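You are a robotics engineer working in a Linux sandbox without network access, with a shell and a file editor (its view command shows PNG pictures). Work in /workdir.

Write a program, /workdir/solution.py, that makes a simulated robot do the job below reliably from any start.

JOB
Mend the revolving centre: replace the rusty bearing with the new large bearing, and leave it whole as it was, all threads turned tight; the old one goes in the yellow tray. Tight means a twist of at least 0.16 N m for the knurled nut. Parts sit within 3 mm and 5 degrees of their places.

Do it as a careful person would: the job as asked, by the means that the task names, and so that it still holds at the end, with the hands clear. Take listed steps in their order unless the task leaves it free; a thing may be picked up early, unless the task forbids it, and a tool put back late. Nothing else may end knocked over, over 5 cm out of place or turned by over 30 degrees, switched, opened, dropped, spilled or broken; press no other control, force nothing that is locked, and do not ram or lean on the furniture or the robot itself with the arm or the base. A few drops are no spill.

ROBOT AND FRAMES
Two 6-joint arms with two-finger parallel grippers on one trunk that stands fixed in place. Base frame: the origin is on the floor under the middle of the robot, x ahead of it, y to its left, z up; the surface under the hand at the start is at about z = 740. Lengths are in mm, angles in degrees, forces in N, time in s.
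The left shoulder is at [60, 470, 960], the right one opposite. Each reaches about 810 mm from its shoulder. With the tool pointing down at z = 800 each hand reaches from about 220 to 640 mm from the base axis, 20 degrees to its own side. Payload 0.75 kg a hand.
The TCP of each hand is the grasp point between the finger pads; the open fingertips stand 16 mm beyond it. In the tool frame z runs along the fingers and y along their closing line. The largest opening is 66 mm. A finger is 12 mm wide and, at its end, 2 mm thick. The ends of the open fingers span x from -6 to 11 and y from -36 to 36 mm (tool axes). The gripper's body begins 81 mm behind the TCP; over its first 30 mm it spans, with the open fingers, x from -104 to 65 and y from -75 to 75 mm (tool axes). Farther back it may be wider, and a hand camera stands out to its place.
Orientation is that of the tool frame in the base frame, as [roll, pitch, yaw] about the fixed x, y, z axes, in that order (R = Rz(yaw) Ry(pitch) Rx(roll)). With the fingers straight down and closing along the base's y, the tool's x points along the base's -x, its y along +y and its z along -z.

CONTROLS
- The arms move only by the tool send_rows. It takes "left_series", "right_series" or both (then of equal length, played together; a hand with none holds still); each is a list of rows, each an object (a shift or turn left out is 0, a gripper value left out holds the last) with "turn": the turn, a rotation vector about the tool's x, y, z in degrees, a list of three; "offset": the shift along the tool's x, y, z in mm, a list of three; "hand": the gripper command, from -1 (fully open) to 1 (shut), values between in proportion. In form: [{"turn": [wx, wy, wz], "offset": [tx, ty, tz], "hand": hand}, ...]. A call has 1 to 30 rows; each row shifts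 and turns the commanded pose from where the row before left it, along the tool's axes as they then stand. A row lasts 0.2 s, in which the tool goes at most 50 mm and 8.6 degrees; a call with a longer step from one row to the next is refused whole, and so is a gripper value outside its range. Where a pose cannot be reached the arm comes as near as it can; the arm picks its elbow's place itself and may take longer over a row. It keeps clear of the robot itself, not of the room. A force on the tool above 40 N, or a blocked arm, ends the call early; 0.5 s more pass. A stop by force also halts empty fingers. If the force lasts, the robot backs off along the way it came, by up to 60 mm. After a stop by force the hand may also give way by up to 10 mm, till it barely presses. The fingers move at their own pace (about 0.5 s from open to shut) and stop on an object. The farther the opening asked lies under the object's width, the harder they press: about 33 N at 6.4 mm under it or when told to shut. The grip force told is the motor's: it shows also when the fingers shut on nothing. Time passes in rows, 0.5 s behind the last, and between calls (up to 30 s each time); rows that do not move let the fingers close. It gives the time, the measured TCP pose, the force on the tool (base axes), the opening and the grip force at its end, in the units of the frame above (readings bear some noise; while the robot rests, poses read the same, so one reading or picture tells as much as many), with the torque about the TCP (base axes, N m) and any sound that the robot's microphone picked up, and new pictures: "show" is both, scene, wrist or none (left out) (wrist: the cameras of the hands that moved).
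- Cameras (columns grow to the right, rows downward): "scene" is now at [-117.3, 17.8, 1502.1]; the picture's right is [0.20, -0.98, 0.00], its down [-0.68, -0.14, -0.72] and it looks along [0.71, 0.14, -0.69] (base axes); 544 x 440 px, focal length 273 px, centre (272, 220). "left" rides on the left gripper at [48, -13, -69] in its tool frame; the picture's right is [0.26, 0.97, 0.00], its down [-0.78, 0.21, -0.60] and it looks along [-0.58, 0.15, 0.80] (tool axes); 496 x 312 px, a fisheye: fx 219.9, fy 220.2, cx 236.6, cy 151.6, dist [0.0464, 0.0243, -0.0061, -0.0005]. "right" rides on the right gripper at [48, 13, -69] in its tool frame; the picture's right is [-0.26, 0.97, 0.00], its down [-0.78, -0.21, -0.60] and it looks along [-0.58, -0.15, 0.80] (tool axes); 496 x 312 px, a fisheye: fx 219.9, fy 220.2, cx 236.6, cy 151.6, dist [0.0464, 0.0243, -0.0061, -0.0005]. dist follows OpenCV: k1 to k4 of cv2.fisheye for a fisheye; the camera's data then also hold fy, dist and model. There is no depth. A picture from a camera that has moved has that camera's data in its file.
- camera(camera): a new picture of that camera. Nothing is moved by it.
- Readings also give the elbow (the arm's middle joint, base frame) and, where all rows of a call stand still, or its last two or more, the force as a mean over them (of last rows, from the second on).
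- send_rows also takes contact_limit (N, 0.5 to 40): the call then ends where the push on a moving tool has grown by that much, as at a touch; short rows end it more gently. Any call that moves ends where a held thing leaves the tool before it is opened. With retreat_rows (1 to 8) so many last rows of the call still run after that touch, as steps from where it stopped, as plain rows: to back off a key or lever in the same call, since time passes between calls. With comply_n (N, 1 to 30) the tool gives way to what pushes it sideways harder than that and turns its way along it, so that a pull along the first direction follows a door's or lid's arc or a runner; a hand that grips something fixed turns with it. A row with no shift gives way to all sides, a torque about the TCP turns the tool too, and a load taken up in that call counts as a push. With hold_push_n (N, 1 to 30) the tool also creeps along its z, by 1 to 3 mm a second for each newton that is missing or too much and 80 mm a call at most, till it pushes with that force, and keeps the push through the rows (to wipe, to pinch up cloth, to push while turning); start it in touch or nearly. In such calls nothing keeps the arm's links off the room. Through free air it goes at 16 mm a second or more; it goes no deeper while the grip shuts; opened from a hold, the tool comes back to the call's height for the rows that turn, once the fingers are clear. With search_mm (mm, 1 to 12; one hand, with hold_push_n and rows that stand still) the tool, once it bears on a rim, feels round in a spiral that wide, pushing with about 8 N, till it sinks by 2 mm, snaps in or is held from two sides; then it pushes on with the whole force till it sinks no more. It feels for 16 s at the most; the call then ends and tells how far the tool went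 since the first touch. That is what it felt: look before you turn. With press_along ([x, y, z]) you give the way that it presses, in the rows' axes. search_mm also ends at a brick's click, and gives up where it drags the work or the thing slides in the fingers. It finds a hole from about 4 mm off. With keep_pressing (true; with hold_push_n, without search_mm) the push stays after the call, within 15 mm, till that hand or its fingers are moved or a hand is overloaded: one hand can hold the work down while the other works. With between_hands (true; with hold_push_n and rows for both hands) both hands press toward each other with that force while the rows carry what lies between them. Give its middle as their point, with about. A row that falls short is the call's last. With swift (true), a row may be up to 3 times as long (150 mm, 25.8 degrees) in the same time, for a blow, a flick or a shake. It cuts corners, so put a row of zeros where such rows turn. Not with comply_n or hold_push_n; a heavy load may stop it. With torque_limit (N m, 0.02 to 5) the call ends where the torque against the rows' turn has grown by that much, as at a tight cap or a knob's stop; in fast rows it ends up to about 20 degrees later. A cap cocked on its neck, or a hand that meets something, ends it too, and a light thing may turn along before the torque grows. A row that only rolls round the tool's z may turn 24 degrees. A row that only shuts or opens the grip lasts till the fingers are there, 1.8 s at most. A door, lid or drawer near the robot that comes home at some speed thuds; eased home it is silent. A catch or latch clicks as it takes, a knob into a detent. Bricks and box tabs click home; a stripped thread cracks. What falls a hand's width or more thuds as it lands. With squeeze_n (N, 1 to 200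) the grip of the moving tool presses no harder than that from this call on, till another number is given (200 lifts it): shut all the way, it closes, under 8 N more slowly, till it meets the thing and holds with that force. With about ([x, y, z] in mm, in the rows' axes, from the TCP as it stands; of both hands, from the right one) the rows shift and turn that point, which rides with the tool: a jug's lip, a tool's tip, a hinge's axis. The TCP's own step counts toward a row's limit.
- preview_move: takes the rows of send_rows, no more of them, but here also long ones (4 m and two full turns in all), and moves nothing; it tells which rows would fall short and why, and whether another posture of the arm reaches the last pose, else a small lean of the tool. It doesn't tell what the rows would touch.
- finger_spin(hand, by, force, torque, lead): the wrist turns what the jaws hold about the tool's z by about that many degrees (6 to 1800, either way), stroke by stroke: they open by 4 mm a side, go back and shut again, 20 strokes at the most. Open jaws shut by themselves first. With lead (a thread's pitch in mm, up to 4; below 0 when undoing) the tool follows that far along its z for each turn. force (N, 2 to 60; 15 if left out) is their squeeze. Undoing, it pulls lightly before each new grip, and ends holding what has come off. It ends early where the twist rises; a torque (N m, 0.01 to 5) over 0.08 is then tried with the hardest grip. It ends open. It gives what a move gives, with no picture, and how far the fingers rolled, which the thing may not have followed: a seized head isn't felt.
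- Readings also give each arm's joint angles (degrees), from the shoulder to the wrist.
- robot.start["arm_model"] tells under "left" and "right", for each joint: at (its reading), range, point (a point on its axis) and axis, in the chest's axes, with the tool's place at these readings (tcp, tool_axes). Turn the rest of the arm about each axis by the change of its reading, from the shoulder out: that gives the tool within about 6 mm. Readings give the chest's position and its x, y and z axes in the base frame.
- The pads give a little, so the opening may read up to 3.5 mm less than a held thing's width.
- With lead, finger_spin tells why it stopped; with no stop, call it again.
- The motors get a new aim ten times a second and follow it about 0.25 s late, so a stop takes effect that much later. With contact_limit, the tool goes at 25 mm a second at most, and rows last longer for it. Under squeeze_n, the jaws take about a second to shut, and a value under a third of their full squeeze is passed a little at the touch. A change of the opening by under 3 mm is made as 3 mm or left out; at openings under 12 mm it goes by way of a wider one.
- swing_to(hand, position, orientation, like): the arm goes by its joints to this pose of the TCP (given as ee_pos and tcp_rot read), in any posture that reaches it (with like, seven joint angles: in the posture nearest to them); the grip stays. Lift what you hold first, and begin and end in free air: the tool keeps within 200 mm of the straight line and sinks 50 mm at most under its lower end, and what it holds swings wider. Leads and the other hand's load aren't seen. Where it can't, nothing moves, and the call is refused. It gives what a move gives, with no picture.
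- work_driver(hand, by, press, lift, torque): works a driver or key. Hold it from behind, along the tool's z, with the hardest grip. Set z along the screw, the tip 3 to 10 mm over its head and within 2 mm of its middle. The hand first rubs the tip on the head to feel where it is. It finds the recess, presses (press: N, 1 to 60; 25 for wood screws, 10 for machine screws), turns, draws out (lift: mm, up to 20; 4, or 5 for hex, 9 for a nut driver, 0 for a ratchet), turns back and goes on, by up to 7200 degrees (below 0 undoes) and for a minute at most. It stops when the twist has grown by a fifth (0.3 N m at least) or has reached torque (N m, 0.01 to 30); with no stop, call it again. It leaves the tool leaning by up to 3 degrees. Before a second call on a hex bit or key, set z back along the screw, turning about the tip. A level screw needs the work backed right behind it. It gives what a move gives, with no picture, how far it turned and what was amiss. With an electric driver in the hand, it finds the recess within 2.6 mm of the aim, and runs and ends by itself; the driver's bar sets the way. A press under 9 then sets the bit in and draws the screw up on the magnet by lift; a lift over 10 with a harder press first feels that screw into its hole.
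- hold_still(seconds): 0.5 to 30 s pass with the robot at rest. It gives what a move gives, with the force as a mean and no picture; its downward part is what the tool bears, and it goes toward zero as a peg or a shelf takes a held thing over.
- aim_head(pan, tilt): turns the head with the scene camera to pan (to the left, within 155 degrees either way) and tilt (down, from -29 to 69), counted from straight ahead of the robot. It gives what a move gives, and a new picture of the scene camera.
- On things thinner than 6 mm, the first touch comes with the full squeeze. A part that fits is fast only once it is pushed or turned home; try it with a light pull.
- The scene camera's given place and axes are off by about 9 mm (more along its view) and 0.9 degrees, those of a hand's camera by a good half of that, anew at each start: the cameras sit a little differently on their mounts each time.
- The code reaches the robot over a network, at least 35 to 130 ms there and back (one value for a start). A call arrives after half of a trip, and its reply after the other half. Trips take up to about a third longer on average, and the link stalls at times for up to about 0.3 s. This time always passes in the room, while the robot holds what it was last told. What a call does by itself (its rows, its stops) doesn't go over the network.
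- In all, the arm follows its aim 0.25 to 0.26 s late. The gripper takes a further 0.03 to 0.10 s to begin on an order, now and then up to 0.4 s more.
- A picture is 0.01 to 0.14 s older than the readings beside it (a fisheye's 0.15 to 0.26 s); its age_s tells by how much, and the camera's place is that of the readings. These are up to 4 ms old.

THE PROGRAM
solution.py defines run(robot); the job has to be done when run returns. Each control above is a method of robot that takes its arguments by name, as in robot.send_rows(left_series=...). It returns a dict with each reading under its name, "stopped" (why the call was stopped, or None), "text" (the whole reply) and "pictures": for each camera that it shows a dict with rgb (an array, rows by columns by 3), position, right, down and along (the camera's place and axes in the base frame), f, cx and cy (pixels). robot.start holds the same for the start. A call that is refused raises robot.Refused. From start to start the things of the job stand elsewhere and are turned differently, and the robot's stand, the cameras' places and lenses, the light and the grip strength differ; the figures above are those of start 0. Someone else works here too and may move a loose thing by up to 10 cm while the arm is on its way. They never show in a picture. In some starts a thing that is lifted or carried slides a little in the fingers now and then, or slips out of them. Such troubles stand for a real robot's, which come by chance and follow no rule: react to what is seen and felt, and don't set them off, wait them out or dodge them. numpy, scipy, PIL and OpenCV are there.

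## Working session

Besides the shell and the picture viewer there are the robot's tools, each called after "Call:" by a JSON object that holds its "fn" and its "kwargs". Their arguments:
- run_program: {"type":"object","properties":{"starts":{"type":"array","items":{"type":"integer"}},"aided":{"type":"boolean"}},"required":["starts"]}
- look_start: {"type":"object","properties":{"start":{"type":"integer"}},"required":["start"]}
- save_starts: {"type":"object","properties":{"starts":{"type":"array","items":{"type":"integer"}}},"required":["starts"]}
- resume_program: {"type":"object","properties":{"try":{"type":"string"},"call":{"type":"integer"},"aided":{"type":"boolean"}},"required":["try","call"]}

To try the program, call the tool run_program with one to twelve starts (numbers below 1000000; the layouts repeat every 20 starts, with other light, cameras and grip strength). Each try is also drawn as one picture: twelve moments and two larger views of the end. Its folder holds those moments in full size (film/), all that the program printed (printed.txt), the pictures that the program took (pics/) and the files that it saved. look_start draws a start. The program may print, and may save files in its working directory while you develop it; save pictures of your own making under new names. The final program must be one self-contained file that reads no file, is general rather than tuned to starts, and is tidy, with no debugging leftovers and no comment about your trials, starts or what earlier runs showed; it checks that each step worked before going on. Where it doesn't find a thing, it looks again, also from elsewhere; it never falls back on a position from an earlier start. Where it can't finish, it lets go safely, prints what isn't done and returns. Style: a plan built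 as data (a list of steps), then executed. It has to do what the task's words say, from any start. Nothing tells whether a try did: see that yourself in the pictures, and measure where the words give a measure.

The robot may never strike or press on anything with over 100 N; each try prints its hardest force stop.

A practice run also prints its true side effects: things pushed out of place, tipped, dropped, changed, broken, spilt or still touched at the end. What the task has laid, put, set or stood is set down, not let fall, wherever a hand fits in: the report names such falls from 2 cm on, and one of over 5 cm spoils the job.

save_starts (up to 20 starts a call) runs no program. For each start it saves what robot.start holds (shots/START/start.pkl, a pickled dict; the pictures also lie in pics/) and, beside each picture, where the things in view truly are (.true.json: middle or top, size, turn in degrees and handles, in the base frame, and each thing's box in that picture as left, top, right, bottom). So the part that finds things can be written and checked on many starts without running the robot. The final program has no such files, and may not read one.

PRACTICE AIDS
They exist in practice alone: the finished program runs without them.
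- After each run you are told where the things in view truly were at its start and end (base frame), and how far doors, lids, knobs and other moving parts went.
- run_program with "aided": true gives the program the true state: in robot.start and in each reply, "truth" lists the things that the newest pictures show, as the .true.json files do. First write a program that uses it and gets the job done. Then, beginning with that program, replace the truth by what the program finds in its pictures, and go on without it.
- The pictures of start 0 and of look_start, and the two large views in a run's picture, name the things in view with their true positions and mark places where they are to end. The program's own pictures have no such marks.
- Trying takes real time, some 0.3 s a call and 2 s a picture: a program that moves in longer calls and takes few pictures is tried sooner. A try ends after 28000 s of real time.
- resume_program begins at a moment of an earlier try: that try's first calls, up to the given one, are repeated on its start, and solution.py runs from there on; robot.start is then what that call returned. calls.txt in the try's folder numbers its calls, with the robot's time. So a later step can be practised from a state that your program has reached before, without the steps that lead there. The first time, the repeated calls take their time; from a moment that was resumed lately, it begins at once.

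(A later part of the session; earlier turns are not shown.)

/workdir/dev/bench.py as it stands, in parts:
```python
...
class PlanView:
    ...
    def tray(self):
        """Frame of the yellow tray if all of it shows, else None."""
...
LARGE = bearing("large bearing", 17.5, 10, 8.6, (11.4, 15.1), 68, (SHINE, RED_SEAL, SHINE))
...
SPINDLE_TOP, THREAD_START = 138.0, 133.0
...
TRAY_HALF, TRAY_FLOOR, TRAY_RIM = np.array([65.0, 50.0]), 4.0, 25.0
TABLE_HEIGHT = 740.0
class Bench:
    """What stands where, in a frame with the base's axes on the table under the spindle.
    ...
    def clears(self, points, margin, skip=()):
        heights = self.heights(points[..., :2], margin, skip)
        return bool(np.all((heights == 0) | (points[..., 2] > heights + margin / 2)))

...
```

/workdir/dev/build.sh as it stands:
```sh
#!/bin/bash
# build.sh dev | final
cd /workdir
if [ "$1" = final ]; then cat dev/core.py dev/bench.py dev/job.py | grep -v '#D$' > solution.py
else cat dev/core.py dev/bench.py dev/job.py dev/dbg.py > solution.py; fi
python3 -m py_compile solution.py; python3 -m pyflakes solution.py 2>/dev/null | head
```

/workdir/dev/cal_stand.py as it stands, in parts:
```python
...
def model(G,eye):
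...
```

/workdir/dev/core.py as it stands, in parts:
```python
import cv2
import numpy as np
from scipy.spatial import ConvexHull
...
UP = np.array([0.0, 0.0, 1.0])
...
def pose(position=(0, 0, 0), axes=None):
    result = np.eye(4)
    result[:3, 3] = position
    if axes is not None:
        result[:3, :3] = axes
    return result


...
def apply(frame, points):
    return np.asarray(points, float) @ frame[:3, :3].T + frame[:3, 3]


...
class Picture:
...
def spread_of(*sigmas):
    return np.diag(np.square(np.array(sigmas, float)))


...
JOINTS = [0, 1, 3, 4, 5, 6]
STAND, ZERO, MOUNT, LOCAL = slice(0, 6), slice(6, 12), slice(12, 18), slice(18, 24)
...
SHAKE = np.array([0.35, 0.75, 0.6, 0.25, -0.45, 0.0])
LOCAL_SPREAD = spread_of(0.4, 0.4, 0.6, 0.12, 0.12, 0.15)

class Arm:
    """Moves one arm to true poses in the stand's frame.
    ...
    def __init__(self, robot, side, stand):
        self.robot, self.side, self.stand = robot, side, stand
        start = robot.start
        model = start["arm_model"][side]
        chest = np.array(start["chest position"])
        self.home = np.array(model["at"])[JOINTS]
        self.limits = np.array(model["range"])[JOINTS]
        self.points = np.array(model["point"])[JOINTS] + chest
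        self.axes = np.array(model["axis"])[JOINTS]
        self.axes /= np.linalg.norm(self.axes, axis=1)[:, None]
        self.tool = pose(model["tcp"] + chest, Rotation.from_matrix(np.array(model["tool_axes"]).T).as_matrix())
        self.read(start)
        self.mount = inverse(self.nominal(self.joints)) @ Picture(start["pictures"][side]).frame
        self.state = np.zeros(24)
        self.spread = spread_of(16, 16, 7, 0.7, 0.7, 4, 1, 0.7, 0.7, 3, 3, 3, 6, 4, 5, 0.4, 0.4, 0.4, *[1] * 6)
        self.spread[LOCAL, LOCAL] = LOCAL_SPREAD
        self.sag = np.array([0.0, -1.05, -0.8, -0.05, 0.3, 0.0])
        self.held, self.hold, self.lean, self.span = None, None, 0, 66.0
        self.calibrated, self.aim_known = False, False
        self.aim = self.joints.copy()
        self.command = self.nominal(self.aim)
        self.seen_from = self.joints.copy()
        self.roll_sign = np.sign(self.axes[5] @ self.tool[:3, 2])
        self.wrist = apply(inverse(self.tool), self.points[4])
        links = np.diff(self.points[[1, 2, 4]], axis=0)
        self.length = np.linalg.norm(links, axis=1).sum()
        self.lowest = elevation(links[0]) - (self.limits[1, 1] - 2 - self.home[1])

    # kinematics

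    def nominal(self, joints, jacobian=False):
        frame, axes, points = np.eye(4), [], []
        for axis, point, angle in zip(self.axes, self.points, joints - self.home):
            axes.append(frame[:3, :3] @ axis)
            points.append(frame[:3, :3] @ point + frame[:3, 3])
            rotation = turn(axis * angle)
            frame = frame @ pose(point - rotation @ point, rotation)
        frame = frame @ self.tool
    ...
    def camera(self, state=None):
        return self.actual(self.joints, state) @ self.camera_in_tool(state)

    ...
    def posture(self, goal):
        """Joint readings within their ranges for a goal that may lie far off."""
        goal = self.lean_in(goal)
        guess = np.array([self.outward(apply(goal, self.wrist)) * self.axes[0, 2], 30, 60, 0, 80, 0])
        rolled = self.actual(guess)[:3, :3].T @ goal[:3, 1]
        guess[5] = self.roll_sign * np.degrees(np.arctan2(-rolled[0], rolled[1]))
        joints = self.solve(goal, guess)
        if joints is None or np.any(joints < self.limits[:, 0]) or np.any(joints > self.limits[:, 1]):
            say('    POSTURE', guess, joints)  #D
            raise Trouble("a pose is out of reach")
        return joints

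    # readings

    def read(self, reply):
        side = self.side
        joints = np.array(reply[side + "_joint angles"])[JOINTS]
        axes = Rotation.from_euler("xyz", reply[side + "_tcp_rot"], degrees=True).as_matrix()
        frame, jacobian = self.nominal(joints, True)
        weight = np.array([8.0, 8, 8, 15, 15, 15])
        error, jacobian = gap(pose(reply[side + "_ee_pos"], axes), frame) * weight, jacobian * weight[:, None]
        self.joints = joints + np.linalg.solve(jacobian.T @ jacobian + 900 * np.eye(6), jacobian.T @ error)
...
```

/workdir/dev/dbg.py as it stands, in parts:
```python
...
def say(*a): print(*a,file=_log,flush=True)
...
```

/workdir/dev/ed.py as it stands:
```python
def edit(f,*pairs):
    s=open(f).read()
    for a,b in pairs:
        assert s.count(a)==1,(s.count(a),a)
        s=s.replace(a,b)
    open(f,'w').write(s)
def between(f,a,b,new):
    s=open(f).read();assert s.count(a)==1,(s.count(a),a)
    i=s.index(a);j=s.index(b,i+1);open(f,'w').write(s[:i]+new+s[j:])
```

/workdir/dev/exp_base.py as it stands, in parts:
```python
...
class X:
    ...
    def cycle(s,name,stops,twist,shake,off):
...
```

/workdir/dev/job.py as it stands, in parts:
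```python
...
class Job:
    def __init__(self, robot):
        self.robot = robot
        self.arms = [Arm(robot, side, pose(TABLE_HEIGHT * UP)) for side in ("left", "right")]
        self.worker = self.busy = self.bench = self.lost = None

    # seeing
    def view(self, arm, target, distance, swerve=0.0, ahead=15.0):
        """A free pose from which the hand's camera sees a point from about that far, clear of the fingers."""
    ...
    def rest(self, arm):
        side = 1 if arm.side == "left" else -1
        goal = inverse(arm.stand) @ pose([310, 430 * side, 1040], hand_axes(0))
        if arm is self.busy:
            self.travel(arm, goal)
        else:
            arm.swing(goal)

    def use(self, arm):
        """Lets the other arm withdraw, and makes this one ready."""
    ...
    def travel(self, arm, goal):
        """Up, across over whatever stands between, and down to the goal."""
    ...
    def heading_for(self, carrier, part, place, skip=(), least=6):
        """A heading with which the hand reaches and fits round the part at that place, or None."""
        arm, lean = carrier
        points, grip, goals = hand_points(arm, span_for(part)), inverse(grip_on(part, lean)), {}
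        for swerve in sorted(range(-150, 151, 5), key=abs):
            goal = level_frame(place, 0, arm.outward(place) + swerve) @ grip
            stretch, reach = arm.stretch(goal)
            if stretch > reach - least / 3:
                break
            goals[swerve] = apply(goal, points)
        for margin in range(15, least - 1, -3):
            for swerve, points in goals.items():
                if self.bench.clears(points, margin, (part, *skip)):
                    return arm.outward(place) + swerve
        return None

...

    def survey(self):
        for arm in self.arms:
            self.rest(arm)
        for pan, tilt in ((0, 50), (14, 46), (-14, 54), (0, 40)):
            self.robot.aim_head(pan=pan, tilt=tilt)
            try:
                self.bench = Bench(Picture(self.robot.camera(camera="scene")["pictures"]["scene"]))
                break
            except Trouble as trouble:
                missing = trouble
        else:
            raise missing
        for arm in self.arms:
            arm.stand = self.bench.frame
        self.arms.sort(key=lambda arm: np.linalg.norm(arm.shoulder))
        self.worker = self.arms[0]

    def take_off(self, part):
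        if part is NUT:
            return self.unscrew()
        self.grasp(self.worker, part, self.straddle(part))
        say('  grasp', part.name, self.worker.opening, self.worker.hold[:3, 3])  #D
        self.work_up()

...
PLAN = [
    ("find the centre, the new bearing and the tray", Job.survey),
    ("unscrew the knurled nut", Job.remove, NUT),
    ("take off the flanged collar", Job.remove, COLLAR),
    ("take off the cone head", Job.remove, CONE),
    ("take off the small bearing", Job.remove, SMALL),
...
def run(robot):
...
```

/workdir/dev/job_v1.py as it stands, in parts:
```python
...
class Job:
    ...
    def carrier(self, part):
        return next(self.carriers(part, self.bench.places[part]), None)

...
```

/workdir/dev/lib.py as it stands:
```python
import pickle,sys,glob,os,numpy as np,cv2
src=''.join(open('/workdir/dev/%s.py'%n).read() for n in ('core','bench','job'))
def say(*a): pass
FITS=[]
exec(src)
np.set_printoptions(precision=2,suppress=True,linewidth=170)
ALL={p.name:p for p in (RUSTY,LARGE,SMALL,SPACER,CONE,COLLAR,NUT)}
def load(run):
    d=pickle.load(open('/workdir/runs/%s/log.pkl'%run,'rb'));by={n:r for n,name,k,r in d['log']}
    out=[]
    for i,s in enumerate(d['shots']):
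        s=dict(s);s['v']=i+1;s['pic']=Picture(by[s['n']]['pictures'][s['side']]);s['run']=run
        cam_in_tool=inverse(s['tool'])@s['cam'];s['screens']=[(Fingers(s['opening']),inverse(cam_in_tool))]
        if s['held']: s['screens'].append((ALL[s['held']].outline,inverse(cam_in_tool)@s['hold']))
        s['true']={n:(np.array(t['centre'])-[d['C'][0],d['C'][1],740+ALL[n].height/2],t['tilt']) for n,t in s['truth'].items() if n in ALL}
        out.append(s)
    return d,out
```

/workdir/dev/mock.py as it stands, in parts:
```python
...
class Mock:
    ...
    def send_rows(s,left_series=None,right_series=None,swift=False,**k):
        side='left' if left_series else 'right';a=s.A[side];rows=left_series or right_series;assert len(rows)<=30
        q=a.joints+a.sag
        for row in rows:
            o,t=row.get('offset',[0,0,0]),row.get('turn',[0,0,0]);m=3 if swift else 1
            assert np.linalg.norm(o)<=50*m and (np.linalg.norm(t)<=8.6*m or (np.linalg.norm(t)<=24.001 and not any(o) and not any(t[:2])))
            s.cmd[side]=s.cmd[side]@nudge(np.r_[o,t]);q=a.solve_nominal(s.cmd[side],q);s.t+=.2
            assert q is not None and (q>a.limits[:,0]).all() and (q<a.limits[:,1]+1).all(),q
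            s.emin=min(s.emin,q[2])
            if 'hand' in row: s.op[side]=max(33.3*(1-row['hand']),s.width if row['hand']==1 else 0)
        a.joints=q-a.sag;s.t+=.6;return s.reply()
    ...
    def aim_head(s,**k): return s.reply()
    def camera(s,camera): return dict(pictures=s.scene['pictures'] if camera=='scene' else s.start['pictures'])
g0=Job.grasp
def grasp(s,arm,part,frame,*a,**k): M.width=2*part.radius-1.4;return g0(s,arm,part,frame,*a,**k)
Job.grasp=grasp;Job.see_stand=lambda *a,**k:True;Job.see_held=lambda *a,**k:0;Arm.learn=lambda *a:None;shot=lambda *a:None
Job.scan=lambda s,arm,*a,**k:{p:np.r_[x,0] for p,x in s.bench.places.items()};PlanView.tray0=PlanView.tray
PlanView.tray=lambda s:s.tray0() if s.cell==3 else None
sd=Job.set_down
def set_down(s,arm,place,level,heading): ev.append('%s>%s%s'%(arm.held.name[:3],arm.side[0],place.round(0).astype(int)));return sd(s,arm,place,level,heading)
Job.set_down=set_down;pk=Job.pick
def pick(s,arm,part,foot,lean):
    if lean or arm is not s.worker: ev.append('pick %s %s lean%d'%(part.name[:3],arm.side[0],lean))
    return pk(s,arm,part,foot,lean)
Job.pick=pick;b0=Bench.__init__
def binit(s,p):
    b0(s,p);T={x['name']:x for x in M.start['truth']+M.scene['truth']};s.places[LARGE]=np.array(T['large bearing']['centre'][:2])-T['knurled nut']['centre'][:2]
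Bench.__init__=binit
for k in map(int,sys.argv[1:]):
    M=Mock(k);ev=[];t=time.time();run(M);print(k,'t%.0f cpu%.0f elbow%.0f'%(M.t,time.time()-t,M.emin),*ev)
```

```bash
cd /workdir; python3 - <<'EOF'
import sys;sys.path.insert(0,'dev')
from ed import *
between('dev/job.py',"    def survey(self):","    def take_off(self",'''    def survey(self):
        for arm in self.arms:
            self.rest(arm)
        pan, tilt = next(self.glances)
        self.robot.aim_head(pan=pan, tilt=tilt)
        self.bench = Bench(Picture(self.robot.camera(camera="scene")["pictures"]["scene"]))
        for arm in self.arms:
            arm.expect(self.bench.frame)
        self.arms.sort(key=lambda arm: np.linalg.norm(arm.shoulder))
        self.worker = self.arms[0]
        self.use(self.worker)

''')
edit('dev/job.py',('''        self.arms = [Arm(robot, side, pose(TABLE_HEIGHT * UP)) for side in ("left", "right")]
''','''        self.arms = [Arm(robot, side, pose(TABLE_HEIGHT * UP)) for side in ("left", "right")]
        self.glances = itertools.cycle([(0, 50), (14, 46), (-14, 54), (0, 40)])
'''))
edit('dev/core.py',("import cv2\n","import itertools\n\nimport cv2\n"),
("        self.robot, self.side, self.stand = robot, side, stand\n","        self.robot, self.side = robot, side\n"),
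('''        self.state = np.zeros(24)
        self.spread = spread_of(16, 16, 7, 0.7, 0.7, 4, 1, 0.7, 0.7, 3, 3, 3, 6, 4, 5, 0.4, 0.4, 0.4, *[1] * 6)
        self.spread[LOCAL, LOCAL] = LOCAL_SPREAD
''',"        self.expect(stand)\n"),
("        self.calibrated, self.aim_known = False, False\n","        self.aim_known = False\n"),
("    # kinematics\n",'''    def expect(self, stand):
        """Begins to learn anew, from a rough frame of the stand."""
        self.stand, self.state, self.calibrated = stand, np.zeros(24), False
        self.spread = spread_of(16, 16, 7, 0.7, 0.7, 4, 1, 0.7, 0.7, 3, 3, 3, 6, 4, 5, 0.4, 0.4, 0.4, *[1] * 6)
        self.spread[LOCAL, LOCAL] = LOCAL_SPREAD

    # kinematics
'''))
s=open('dev/mock.py').read();i=s.index('g0=Job.grasp')
open('dev/mock.py','w').write(s[:i]+'''g0=Job.grasp
def grasp(s,arm,part,frame,*a,**k): M.width=2*part.radius-1.4;return g0(s,arm,part,frame,*a,**k)
Job.grasp=grasp;Job.see_stand=lambda *a,**k:True;Job.see_held=lambda *a,**k:True;Arm.learn=lambda *a:None;shot=lambda *a:None
Job.see_on_spindle=lambda s,arm,pic,part:part.seat
Job.scan=lambda s,arm,*a,**k:{p:np.r_[x,0] for p,x in s.bench.places.items()};Job.tighten=lambda s:True
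Job.nut_lifts=lambda s:True;THREAD_START=126;tn=Job.turn_nut;Job.turn_nut=lambda s,*a,**k:tn(s,*a,**k) or True
def ft(s,arm): s.travel(arm,s.view(arm,s.bench.tray[:3,3],330,0,10))
def lit(s,arm,heading): part=arm.held;s.set_down(arm,s.bench.tray[:2,3],TRAY_FLOOR,heading);ft(s,arm);del s.bench.places[part]
Job.find_tray=ft;Job.lay_in_tray=lit
sd=Job.set_down
def set_down(s,arm,place,level,heading): ev.append('%s>%s%s'%(arm.held.name[:3],arm.side[0],place.round(0).astype(int)));return sd(s,arm,place,level,heading)
Job.set_down=set_down;pk=Job.pick
def pick(s,carrier,part,foot):
    if carrier!=s.upright: ev.append('pick %s %s lean%d'%(part.name[:3],carrier[0].side[0],carrier[1]))
    return pk(s,carrier,part,foot)
Job.pick=pick;b0=Bench.__init__
def binit(s,p):
    b0(s,p);T={x['name']:x for x in M.start['truth']+M.scene['truth']};s.places[LARGE]=np.array(T['large bearing']['centre'][:2])-T['knurled nut']['centre'][:2]
Bench.__init__=binit
for k in map(int,sys.argv[1:]):
    M=Mock(k);ev=[];t=time.time();run(M);print(k,'t%.0f cpu%.0f elbow%.0f'%(M.t,time.time()-t,M.emin),*ev,flush=True)
''')
EOF
bash dev/build.sh dev; (python3 dev/mock.py 20 21 22 23 24 & python3 dev/mock.py 25 26 27 28 29; wait)
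```

```text
11, in go
  File "<string>", line 676, in follow
  File "<string>", line 637, in send
  File "<string>", line 560, in rows
  File "<string>", line 1715, in g
  File "/workdir/dev/mock.py", line 24, in send_rows
    assert q is not None and (q>a.limits[:,0]).all() and (q<a.limits[:,1]+1).all(),q
           ^^^^^^^^^^^^^^^^^^^^^^^^^^^^^^^^^^^^^^^^^^^^^^^^^^^^^^^^^^^^^^^^^^^^^^^
AssertionError: None

25 t340 cpu3 elbow24 knu>l[-108   82] fla>l[-60 130] con>l[-156   18] sma>l[-140  146] bra>l[  4 130] rus>l[-204   82] pick rus l lean12 rus>l[-148 -194] pick lar l lean24 lar>l[-204   82]
20 t737 cpu7 elbow23 knu>l[-104   72] fla>l[-56 120] con>l[-152    8] sma>l[-152  120] bra>l[-104  168] rus>l[-184 -104] pick rus r lean0 rus>r[ -78 -252] pick lar l lean27 lar>l[-216   72]
26 t708 cpu7 elbow23 knu>l[-94  88] fla>l[-158   72] con>l[-30 136] sma>l[-126  152] bra>l[-174    8] rus>l[-142  -72] pick rus r lean0 rus>r[  15 -182]
21 t642 cpu6 elbow24 knu>l[-110   64] fla>l[-62 112] con>l[-158  128] sma>l[-142    0] bra>l[  2 128] rus>l[ -92 -120] pick lar l lean9 lar>l[-206   48]
27 t679 cpu6 elbow24 knu>l[-98 104] fla>l[-162   72] con>l[-18 136] sma>l[-146  152] bra>l[-162    8] rus>l[-130  -72] pick rus r lean0 rus>r[-107 -270]
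22 t655 cpu6 elbow24 knu>l[-106   68] fla>l[-58 116] con>l[-154  132] sma>l[-10 164] bra>l[-90 180] rus>l[-138  -63] pick lar l lean30 lar>l[ 54 132]
28 t671 cpu6 elbow24 knu>l[-108   74] fla>l[-60 122] con>l[-140   -6] sma>l[-140  138] bra>l[  4 138] rus>l[-140 -118] pick rus r lean0 rus>r[ -20 -332]
23 t642 cpu6 elbow24 knu>l[-98  78] fla>l[-50 126] con>l[-146   14] sma>l[-146  126] bra>l[-98 174] rus>l[-151 -155] pick lar l lean3 lar>l[ 30 126]
29 t642 cpu6 elbow23 knu>r[ -98 -104] fla>r[ -34 -136] con>r[  46 -136] sma>r[-146  -56] bra>r[ -98 -168] rus>r[ -88 -315]
24 t624 cpu6 elbow24 knu>l[-108   88] fla>l[-44 120] con>l[-140  -24] sma>l[-92 168] bra>l[-156  136] rus>l[ -53 -187]
```

```bash
cd /workdir; python3 dev/mock.py 25 >/dev/null; grep -A30 Traceback /tmp/mock/log.txt | grep -o 'in [a-z_]*$' | tr '\n' ' '; grep -B6 Traceback /tmp/mock/log.txt
```

```text
in run in run in carry_out in worked in mount in fetch in park in set_down in set_down in go_to in go in follow in send in rows in g in send_rows     settle [ 0.2  0.2 -0.1] 1
  picked rusty bearing left lean 12 op 33.6 [ 4.   0.  18.4]
  down rusty bearing [-148.  -194.1   -3.8] 4.0 8 [0 0 0]
STEP 7 fit the new large bearing call 178 t312 cpu3 [ 0.  -1.  -0.8 -0.2  0.3  0.1]
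    settle [-0.2 -0.1  0. ] 1
  picked large bearing left lean 24 op 33.6 [ 6.7  0.  19.1]
Traceback (most recent call last):
```

```bash
cd /workdir; python3 - <<'EOF'
import sys;sys.path.insert(0,'dev')
from ed import *
edit('dev/core.py',("    # readings\n",'''    def at_ease(self, goal):
        """Whether the goal leaves every joint some play."""
        try:
            joints = self.posture(goal)
        except Trouble:
            return False
        return bool(np.all((joints > self.limits[:, 0] + PLAY) & (joints < self.limits[:, 1] - PLAY)))

    # readings
'''),("LOCAL_SPREAD = spread_of(0.4","PLAY = np.array([5, 1.5, 5, 20, 8, 8])\nLOCAL_SPREAD = spread_of(0.4"),
("            say('    POSTURE', guess, joints)  #D\n",""))
edit('dev/job.py',("            goals[swerve] = apply(goal, points)\n","            goals[swerve] = goal\n"),
('''            for swerve, points in goals.items():
                if self.bench.clears(points, margin, (part, *skip)):
''','''            for swerve, goal in goals.items():
                if self.bench.clears(apply(goal, points), margin, (part, *skip)) and arm.at_ease(goal):
'''))
EOF
bash dev/build.sh dev; python3 - <<'EOF'
import pickle,numpy as np
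d=pickle.load(open('/workdir/runs/015_start21/log.pkl','rb'));print(np.array(d['start']['arm_model']['left']['range']).T)
EOF
python3 dev/mock.py 25 | cut -c1-300
```

```text
[[-175. -104.    0.    2. -175. -105. -175.]
 [ 175.   70.    0.  178.  175.  126.  175.]]
19, in go
  File "<string>", line 684, in follow
  File "<string>", line 645, in send
  File "<string>", line 568, in rows
  File "<string>", line 1723, in g
  File "/workdir/dev/mock.py", line 24, in send_rows
    assert q is not None and (q>a.limits[:,0]).all() and (q<a.limits[:,1]+1).all(),q
           ^^^^^^^^^^^^^^^^^^^^^^^^^^^^^^^^^^^^^^^^^^^^^^^^^^^^^^^^^^^^^^^^^^^^^^^
AssertionError: None

25 t340 cpu3 elbow24 knu>l[-108   82] fla>l[-60 130] con>l[-156   18] sma>l[-140  146] bra>l[  4 130] rus>l[-204   82] pick rus l lean12 rus>l[-148 -194] pick lar l lean24 lar>l[-204   82]
```

```bash
cd /workdir; sed -i 's/s.cmd\[side\]=s.cmd\[side\]@nudge(np.r_\[o,t\]);q=a.solve_nominal/q0=q;s.cmd[side]=s.cmd[side]@nudge(np.r_[o,t]);q=a.solve_nominal/; s/(q<a.limits\[:,1\]+1).all(),q$/(q<a.limits[:,1]+1).all(),(q,q0,row)/' dev/mock.py; python3 dev/mock.py 25 | tail -4| cut -c1-300
```

```text
           ^^^^^^^^^^^^^^^^^^^^^^^^^^^^^^^^^^^^^^^^^^^^^^^^^^^^^^^^^^^^^^^^^^^^^^^
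AssertionError: (None, array([ 53.7,  19.2, 134.7,   0.1,   0.6,   0.1]), {'offset': [1.1454337373053818, -0.07092011141548937, 3.030573281535908], 'turn': [0.04945241174220956, -0.03510982915669787, 0.3280089674684354]})

25 t340 cpu3 elbow24 knu>l[-108   82] fla>l[-60 130] con>l[-156   18] sma>l[-140  146] bra>l[  4 130] rus>l[-204   82] pick rus l lean12 rus>l[-148 -194] pick lar l lean24 lar>l[-204   82]
```

```bash
cd /workdir; python3 - <<'EOF'
import sys;sys.path.insert(0,'dev')
from ed import *
edit('dev/core.py',("PLAY = np.array([5, 1.5, 5, 20, 8, 8])","PLAY = np.array([5, 1.5, 5, 20, 15, 8])"),
("        self.limits = np.array(model[\"range\"])[JOINTS]\n","        self.limits = np.array(model[\"range\"])[JOINTS]\n        self.limits[4, 0] = 0  # the wrist never passes through its straight posture\n"))
EOF
bash dev/build.sh dev; python3 dev/mock.py 25 20 22| cut -c1-300
echo '[PLAN[0],PLAN[1],PLAN[12],PLAN[1],PLAN[12],PLAN[1]]' > dev/plan.txt
```

```text
25 t690 cpu7 elbow24 knu>l[-108   82] fla>l[-60 130] con>l[-156   18] sma>l[-140  146] bra>l[  4 130] rus>l[-204   82] pick rus l lean12 rus>l[-148 -194] pick lar l lean24 lar>l[-204   82]
20 t741 cpu9 elbow23 knu>l[-104   72] fla>l[-56 120] con>l[-152    8] sma>l[-152  120] bra>l[-104  168] rus>l[-184 -104] pick rus r lean0 rus>r[ -78 -252] pick lar l lean27 lar>l[-216   72]
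22 t654 cpu6 elbow24 knu>l[-106   68] fla>l[-58 116] con>l[-154  132] sma>l[-10 164] bra>l[-90 180] rus>l[-138  -63] pick lar l lean30 lar>l[ 54 132]
```

Call:
{"fn": "run_program", "kwargs": {"starts": [21,29,32,35], "aided": true}}

```text
start 21: the program ran to its end; ended at 1130 s after 636 calls; force stops 0; side effects: none; picture: runs/016_start21/film.png
truly, at the start (base frame, mm): large bearing middle [531.0, 57.0, 745.0], turned 49.0 degrees; cone head middle [480.0, 140.0, 829.0], turned -90.0 degrees; knurled nut middle [480.0, 140.0, 871.0], turned -90.0 degrees; scrap tray top [386.0, 19.0, 744.0], turned -157.0 degrees; yellow tray middle [386.0, 19.0, 752.0], turned -157.0 degrees; leaflet middle [731.0, 257.0, 873.0], turned -96.0 degrees
truly, at the end (base frame, mm): large bearing middle [531.0, 57.0, 745.0], turned 49.0 degrees; cone head middle [480.0, 140.0, 829.0], turned -90.0 degrees; knurled nut middle [374.0, 205.0, 747.0], turned -174.0 degrees; scrap tray top [386.0, 19.0, 744.0], turned -157.0 degrees

start 29: the program ran to its end; ended at 377 s after 237 calls; force stops 0; side effects: none; picture: runs/016_start29/film.png
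truly, at the start (base frame, mm): large bearing middle [354.0, -43.0, 745.0], turned -97.0 degrees; cone head middle [430.0, -10.0, 829.0], turned -90.0 degrees; knurled nut middle [430.0, -10.0, 871.0], turned -90.0 degrees; scrap tray top [340.0, -328.0, 744.0], turned -106.0 degrees; yellow tray middle [340.0, -328.0, 752.0], turned -106.0 degrees
truly, at the end (base frame, mm): large bearing middle [354.0, -43.0, 745.0], turned -97.0 degrees; cone head middle [430.0, -10.0, 829.0], turned -90.0 degrees; flanged collar middle [430.0, -10.0, 852.0], turned 150.0 degrees; knurled nut middle [485.0, -39.0, 747.0], turned 162.0 degrees; scrap tray top [340.0, -328.0, 744.0], turned -106.0 degrees; yellow tray middle [340.0, -328.0, 752.0], turned -106.0 degrees
remove: the knurled nut has left the fingers
remove: the knurled nut has left the fingers
fasten: no hand gets at the knurled nut
fasten: no hand gets at the knurled nut
fasten: no hand gets at the knurled nut
fasten: no hand gets at the knurled nut
not done: screw the knurled nut tight; unscrew the knurled nut; screw the knurled nut tight; unscrew the knurled nut

start 32: the program ran to its end; ended at 982 s after 590 calls; force stops 0; side effects: none; picture: runs/016_start32/film.png
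truly, at the start (base frame, mm): large bearing middle [552.0, 65.0, 745.0], turned -41.0 degrees; cone head middle [530.0, 190.0, 829.0], turned -90.0 degrees; flanged collar middle [530.0, 190.0, 852.0], turned -90.0 degrees; knurled nut middle [530.0, 190.0, 871.0], turned -90.0 degrees; scrap tray top [426.0, 53.0, 744.0], turned 6.0 degrees; yellow tray middle [426.0, 53.0, 752.0], turned 6.0 degrees
truly, at the end (base frame, mm): large bearing middle [552.0, 65.0, 745.0], turned -41.0 degrees; cone head middle [530.0, 190.0, 829.0], turned -90.0 degrees; flanged collar middle [530.0, 190.0, 852.0], turned -90.0 degrees; knurled nut middle [421.0, 251.0, 747.0], turned -138.0 degrees; scrap tray top [426.0, 53.0, 744.0], turned 6.0 degrees
remove: the knurled nut has left the fingers

start 35: the program ran to its end; ended at 970 s after 587 calls; force stops 0; side effects: none; picture: runs/016_start35/film.png
truly, at the start (base frame, mm): large bearing middle [328.0, 136.0, 745.0], turned -54.0 degrees; cone head middle [430.0, 190.0, 829.0], turned -90.0 degrees; flanged collar middle [430.0, 190.0, 852.0], turned -90.0 degrees; knurled nut middle [430.0, 190.0, 871.0], turned -90.0 degrees; scrap tray top [379.0, -13.0, 744.0], turned -104.0 degrees; yellow tray middle [379.0, -13.0, 752.0], turned -104.0 degrees
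truly, at the end (base frame, mm): large bearing middle [328.0, 136.0, 745.0], turned -54.0 degrees; cone head middle [430.0, 190.0, 829.0], turned -90.0 degrees; flanged collar middle [430.0, 190.0, 852.0], turned -90.0 degrees; knurled nut middle [325.0, 261.0, 747.0], turned -170.0 degrees; scrap tray top [379.0, -13.0, 744.0], turned -104.0 degrees
```

```bash
cd /workdir; awk '/STEP 1/{p=1} /STEP 4/{p=0} p' runs/016_start21/log.txt | grep -v '^   v' | cut -c1-140 | sed 's/^ *//' | head -190
```

```text
STEP 1 unscrew the knurled nut call 16 t22 cpu1 [ 0.  -1.1 -0.8 -0.1  0.3  0. ]
on spindle knurled nut 0.87 0.12 [ -0.2  -0.  123.3] [  0.   0. 124.] t0
settle [-0.5  0.2  0.4] 3
held 0.89 [ 1.6  0.2 -0.7 -0.1 -0.2 -0. ] truth [  0.   0. 124.] t0 est [ -1.4  -0.5 122.8] hold [-1.8  0.2  0.4]
turn -4 [ -1.3  -0.6 122.9] 26.6 [ 2. -1.  3.] M -0.36 j6 -113.5 False
turn -4 [ -1.4  -0.6 122.9] 26.6 [1. 0. 1.] M -0.32 j6 -109.9 False
turn -4 [ -1.2  -0.7 122.9] 26.6 [2. 1. 0.] M -0.28 j6 -105.5 False
turn -4 [ -1.2  -0.7 122.9] 26.6 [ 1. -0.  0.] M -0.22 j6 -101.7 False
turn -4 [ -1.2  -0.8 122.9] 26.6 [ 1. -0. -0.] M -0.2 j6 -97.6 False
turn -4 [ -1.   -0.9 123. ] 26.6 [ 3. -1.  1.] M -0.16 j6 -93.5 False
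turn -4 [ -1.   -0.9 123. ] 26.6 [ 3. -1.  1.] M -0.13 j6 -89.4 False
turn -4 [ -1.   -0.9 123. ] 26.6 [ 2. -2.  1.] M -0.09 j6 -85.4 False
turn -4 [ -0.9  -0.9 123. ] 26.6 [ 1.  1. -0.] M -0.07 j6 -80.8 False
turn -204 [ -0.2   1.4 123.8] 26.6 [1. 1. 1.] M -0.04 j6 122.4 False
settle [-0.3 -0.4 -1.2] 1
held 0.87 [ 0.6  0.2  0.8 -0.2  1.   0. ] truth [  0.   0. 125.] t0 est [ -0.6  -0.2 124.7] hold [-1.1  0.2  0.4]
turn -240 [  0.    0.5 125.6] 26.6 [2. 0. 5.] M -0.07 j6 122.1 False
settle [-0.4  0.3  1.3] 3
held 0.77 [ 0.5  0.2  0.3 -0.3  0.6  0. ] truth [  0.   0. 126.] t0 est [ -0.5  -0.  125.9] hold [-1.1  0.2 -1.6]
turn -240 [ -0.4   0.7 126.9] 27.0 [-1.  1. -0.] M -0.07 j6 122.3 False
held 0.76 [ 0.4  0.2  0.3 -0.3  1.1  0. ] truth [  0.   0. 127.] t0 est [ -0.4   0.2 127.2] hold [-1.1  0.2 -1.6]
turn -240 [ -0.2   0.5 128.1] 27.0 [-1.  0.  2.] M -0.06 j6 122.3 False
settle [-1.  -0.6  0.4] 2
held 0.74 [ 0.4  0.2 -0.2 -0.3  0.8  0. ] truth [  0.   0. 128.] t0 est [ -0.4  -0.1 127.9] hold [-1.3  0.2 -0.3]
turn -240 [ -0.6   0.4 129.1] 27.0 [-2.  2. -0.] M -0.05 j6 122.6 False
held 0.74 [ 0.5  0.2 -0.  -0.1  0.3  0. ] truth [  0.   0. 129.] t0 est [ -0.5   0.  129. ] hold [-1.   0.1  0.1]
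turn -240 [ -0.1   0.4 130. ] 27.0 [ 2. -0.  4.] M -0.05 j6 122.4 False
settle [0.5 0.3 0.9] 1
held 0.75 [ 0.3  0.   0.2  0.   0.5 -0. ] truth [  0.   0. 130.] t0 est [ -0.4   0.3 130.1] hold [ 0.2  0.  -1. ]
turn -240 [ -0.1   0.5 130.8] 27.0 [-2.  2.  1.] M -0.09 j6 122.3 False
settle [0.7 0.4 0.9] 1
held 0.76 [ 0.3  0.1  0.3 -0.1  1.   0. ] truth [  0.   0. 131.] t0 est [ -0.4   0.2 131.1] hold [ 0.4  0.1 -1.2]
turn -240 [ -0.3   0.3 132.2] 27.0 [-3.  2.  2.] M -0.04 j6 122.4 False
pull 0.37811008604859353 [  2.  -2. -12.]
settle [-0.5  0.7  0.9] 2
held 0.79 [ 0.5  0.1 -0.2 -0.2  0.8  0. ] truth [  0.   0. 132.] t0 est [ -0.5  -0.  132.3] hold [-0.5  0.1 -0.5]
turn -240 [ -0.4   0.3 132.9] 27.0 [-0.  0.  2.] M -0.05 j6 122.1 False
pull 0.2713909931119076 [  1.  -1. -10.]
settle [-0.4 -0.6 -0.6] 1
held 0.77 [ 0.3  0.  -0.2 -0.   0.4  0. ] truth [  0.   0. 133.] t0 est [ -0.5   0.2 133. ] hold [-0.6  0.   0.9]
turn -240 [ -0.5   0.1 133.1] 27.0 [0. 1. 0.] M -0.05 j6 122.5 False
pull 3.1668344761831975 [ 3. -1. -1.]
scan large bearing 0.40 0.38 [ 50.8 -80.3  -0.1] [ 51. -83.   0.] t0
held 0.80 [ 0.6  0.1 -0.8 -0.   0.4 -0. ] truth [-108.   65.   22.] t0 est [-108.6   63.8   21.5] hold [-1.3  0.1  1.7]
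down knurled nut [-109.6   64.9   -0.9] 0 4 [-2.  1.  4.]
STEP 2 screw the knurled nut tight call 126 t198 cpu3 [ 0.  -1.2 -0.6  0.1  0.2 -0. ]
scan large bearing 0.41 0.46 [ 51.7 -80.2  -0.1] [ 51. -83.   0.] t0
scan knurled nut 0.24 0.73 [-110.3   65.4   -0.2] [-109.   66.    0.] t0
settle [0.4 0.3 0.1] 4
picked knurled nut left lean 0 op 27.0 [ 1.3  0.  18.1]
held 0.80 [ 0.4  0.1 -0.6 -0.1 -0.7 -0. ] truth [ -1.   3. 156.] t1 est [ -1.1   3.  155.2] hold [-0.3  0.1  0.7]
settle [ 1.1  0.6 -0. ] 4
settle [-1.3 -0.5 -1.8] 4
start [  0.3  -0.4 132. ] [-3.  2. -2.] 27.0
settle [0.7 0.6 1.3] 1
held 0.88 [ 0.5  0.   0.7 -0.  -0.8 -0. ] truth [  0.   0. 133.] t0 est [ -0.5   0.6 132.8] hold [-0.5  0.  -1.7]
turn 240 [ -0.4   0.  131.9] 27.0 [-0.  1.  1.] M 0.08 j6 -116.0 False
settle [-0.3  0.1  1.4] 2
held 0.90 [ 0.6  0.1 -0.1 -0.  -0.7 -0. ] truth [  0.   0. 132.] t0 est [ -0.3   0.6 131.7] hold [-0.6  0.1 -1. ]
turn 240 [ -0.4  -0.1 130.8] 27.0 [0. 0. 0.] M 0.07 j6 -116.2 False
settle [ 0.6 -0.8  1.3] 3
held 0.88 [ 0.5  0.1  0.1 -0.2 -0.6 -0. ] truth [  0.   0. 131.] t0 est [ -0.4   0.5 130.9] hold [ 0.2  0.1 -1.4]
turn 240 [ -0.4   0.1 130. ] 27.0 [ 2. -1. -0.] M 0.07 j6 -116.3 False
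settle [-2.4 -0.2 -2.2] 4
held 0.90 [ 0.6  0.1 -0.2 -0.  -0.9 -0. ] truth [  0.   0. 130.] t0 est [ -0.1   0.6 129.8] hold [-0.2  0.1  2.1]
turn 240 [ -0.4   0.  128.9] 27.0 [ 2. -1. -1.] M 0.05 j6 -116.0 False
settle [ 0.5 -1.  -0. ] 3
held 0.90 [ 0.6  0.1 -0.3 -0.1 -0.9 -0. ] truth [  0.   0. 129.] t0 est [ -0.3   0.6 128.6] hold [0.5 0.1 0.3]
turn 240 [ -0.5  -0.  127.8] 27.0 [-2.  1. -0.] M 0.09 j6 -116.2 False
settle [0.6 1.  0.1] 1
held 0.92 [ 0.7  0.1 -0.4  0.  -0.8  0. ] truth [  0.   0. 128.] t0 est [ -0.2   0.7 127.5] hold [-1.7  0.1  0.3]
turn 240 [ -0.8  -0.1 126.5] 27.0 [-3.  2.  0.] M 0.05 j6 -116.0 False
settle [ 0.6 -0.8  1.7] 4
held 0.91 [ 0.9  0.1  0.  -0.2 -1.1 -0. ] truth [  0.   0. 127.] t0 est [ -0.2   0.9 126.5] hold [ 0.1  0.1 -1.7]
turn 240 [ -0.6  -0.2 125.6] 27.0 [ 1. -2.  2.] M 0.11 j6 -115.9 False
settle [ 0.4  0.2 -0.4] 1
held 0.91 [ 1.1  0.1 -0.3 -0.1 -1.3 -0. ] truth [  0.   0. 126.] t0 est [ -0.4   1.2 125.2] hold [-1.4  0.1  0.8]
turn 240 [ -0.9  -0.2 124.3] 27.0 [-0. -0.  1.] M 0.07 j6 -116.6 False
settle [-0.9 -0.3  0.2] 2
held 0.89 [ 0.7  0.1  0.3 -0.1 -1.2 -0. ] truth [  0.   0. 125.] t0 est [ -0.3   0.8 124.6] hold [-0.6  0.1 -0.6]
turn 240 [ -0.7   0.1 123.5] 27.0 [ 1. -1.  2.] M 0.07 j6 -116.1 False
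settle [ 0.7 -0.6  0.4] 2
held 0.87 [ 0.1  0.1  0.6 -0.  -0.2 -0. ] truth [  0.   0. 124.] t0 est [ -0.5   0.2 124.2] hold [ 0.4  0.1 -0.9]
STOP stopped in row 3 (left hand): the torque grew by the amount asked; the commanded pose is now the measured one [-0.  2. -0.]
turn 240 [ -0.1   1.1 124. ] 26.6 [-0.  2. -0.] M -0.21 j6 108.5 True
turn 5 [ -0.1   1.1 124. ] 26.2 [-0.  0.  0.] M 0.21 j6 105.0 False
turn 5 [  0.1   1.1 124. ] 26.2 [ 0.  0. -0.] M 0.23 j6 99.8 False
turn 5 [  0.    1.1 124. ] 26.2 [0. 0. 0.] M 0.31 j6 95.3 False
turn 5 [  0.1   1.1 124. ] 26.2 [-0.  0. -0.] M 0.36 j6 90.5 False
on spindle knurled nut 0.85 0.15 [  0.3  -0.1 122.9] [  0.   0. 124.] t0
STEP 3 unscrew the knurled nut call 264 t464 cpu6 [ 0.2 -1.3 -0.7 -0.1  0.4 -0. ]
on spindle knurled nut 0.88 0.10 [ -0.2  -0.1 123.5] [  0.   0. 124.] t0
settle [ 0.3 -2.1  0.6] 4
settle [-0.2  1.2 -1.6] 4
held 0.85 [ 1.2  0.3 -0.5 -0.2  0.2 -0. ] truth [  0.   0. 124.] t0 est [ -1.1  -0.4 123. ] hold [-0.6  0.3  1.8]
turn -4 [ -1.1  -0.4 123. ] 26.2 [0. 1. 1.] M -0.31 j6 -113.4 False
turn -4 [ -1.   -0.5 123. ] 26.2 [ 2. -1.  5.] M -0.29 j6 -109.5 False
turn -4 [ -1.   -0.4 123. ] 26.2 [1. 0. 2.] M -0.25 j6 -105.2 False
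turn -4 [ -1.   -0.4 123. ] 26.2 [ 1. -1.  5.] M -0.11 j6 -101.4 False
turn -4 [ -1.   -0.4 123.2] 26.2 [ 0.  1. -0.] M -0.1 j6 -97.1 False
turn -4 [ -1.   -0.4 123.2] 26.2 [0. 0. 0.] M -0.08 j6 -93.0 False
turn -4 [ -0.9  -0.5 123.2] 26.2 [-2.  2. -1.] M -0.09 j6 -89.0 False
turn -4 [ -0.8  -0.5 123.2] 26.2 [ 0. -0.  0.] M -0.08 j6 -85.0 False
turn -4 [ -0.7  -0.4 123.3] 26.2 [-1.  1.  0.] M -0.06 j6 -81.0 False
turn -204 [ -0.1   0.9 124. ] 26.2 [ 3. -1.  5.] M -0.05 j6 122.5 False
settle [-0.3 -0.1  0.6] 2
held 0.83 [ 0.5  0.2  0.6 -0.3  1.1  0. ] truth [  0.   0. 125.] t0 est [ -0.6   0.1 124.6] hold [-0.7  0.2 -1.3]
turn -240 [ -0.2   0.5 125.5] 26.2 [0. 0. 4.] M -0.07 j6 122.3 False
settle [ 0.8 -0.2 -1.1] 1
held 0.76 [ 0.7  0.3  0.2 -0.3  0.5  0. ] truth [  0.   0. 126.] t0 est [ -0.6  -0.  125.6] hold [-0.   0.3  1. ]
turn -240 [ -0.4   0.8 126.5] 26.2 [-2.  3.  0.] M -0.06 j6 122.6 False
settle [ 1.4 -0.8 -0. ] 4
held 0.75 [ 0.5  0.2  0.3 -0.3  0.9  0. ] truth [  0.   0. 127.] t0 est [ -0.6   0.2 126.8] hold [ 0.7  0.2 -0.2]
turn -240 [ -0.2   0.3 127.8] 26.2 [0. 2. 1.] M -0.07 j6 122.6 False
settle [0.4 0.2 1.4] 4
held 0.74 [ 0.3  0.1  0.1  0.1  0.3 -0. ] truth [  0.   0. 128.] t0 est [ -0.5   0.2 127.9] hold [ 0.1  0.1 -1.4]
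turn -240 [ -0.2   0.5 128.6] 26.2 [0. 0. 1.] M -0.1 j6 122.4 False
settle [ 0.2 -0.2 -0.4] 2
held 0.76 [ 0.2  0.   0.4  0.1  0.7 -0. ] truth [  0.   0. 129.] t0 est [ -0.4   0.5 129. ] hold [-0.2  0.   0.1]
turn -240 [ -0.2   0.4 129.9] 26.2 [-1.  2.  2.] M -0.07 j6 122.3 False
settle [ 0.2  0.3 -0.7] 2
held 0.78 [ 0.2  0.2 -0.  -0.3  0.9  0. ] truth [  0.   0. 130.] t0 est [ -0.3   0.1 129.9] hold [0.2 0.2 0.9]
turn -240 [ -0.4   0.3 130.8] 26.2 [0. 1. 2.] M -0.11 j6 122.3 False
settle [0.5 0.4 0.4] 2
held 0.76 [ 0.3  0.   0.4 -0.   0.7  0. ] truth [  0.   0. 131.] t0 est [ -0.5   0.3 131.2] hold [ 0.4  0.  -0.7]
turn -240 [ -0.1   0.4 131.9] 26.2 [-1.  1. -1.] M -0.03 j6 122.3 False
pull 0.44932838128463004 [ 2. -2. -8.]
settle [-0.6  0.2 -0.4] 1
held 0.77 [ 0.3  0.2 -0.4 -0.3  1.   0. ] truth [  0.   0. 132.] t0 est [ -0.3  -0.1 131.9] hold [-0.8  0.2  0.9]
turn -240 [ -0.3   0.4 132.8] 26.2 [0. 1. 2.] M -0.06 j6 122.6 False
pull 2.2629425209449323 [ 2. -2. -3.]
settle [-0.1 -0.5  1.8] 4
held 0.76 [ 0.1  0.2 -2.  -0.2  0.5  0. ] truth [  0.   1. 134.] t0 est [ -0.3   0.8 133.2] hold [-0.2  0.2  0.4]
turn -240 [ -0.    0.1 134.4] 26.2 [ 1. -1.  0.] M -0.04 j6 122.7 False
pull 2.9488686012714993 [ 2. -2. -2.]
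scan large bearing 0.39 0.38 [ 53.2 -81.6   0. ] [ 51. -83.   0.] t0
held 0.80 [ 0.6  0.1 -0.7 -0.1  0.7  0. ] truth [-106.   63.   23.] t1 est [-106.9   62.3   22.3] hold [-0.8  0.3  1.1]
down knurled nut [-107.9   63.5   -0.8] 0 4 [ 0.  0. -0.]
```

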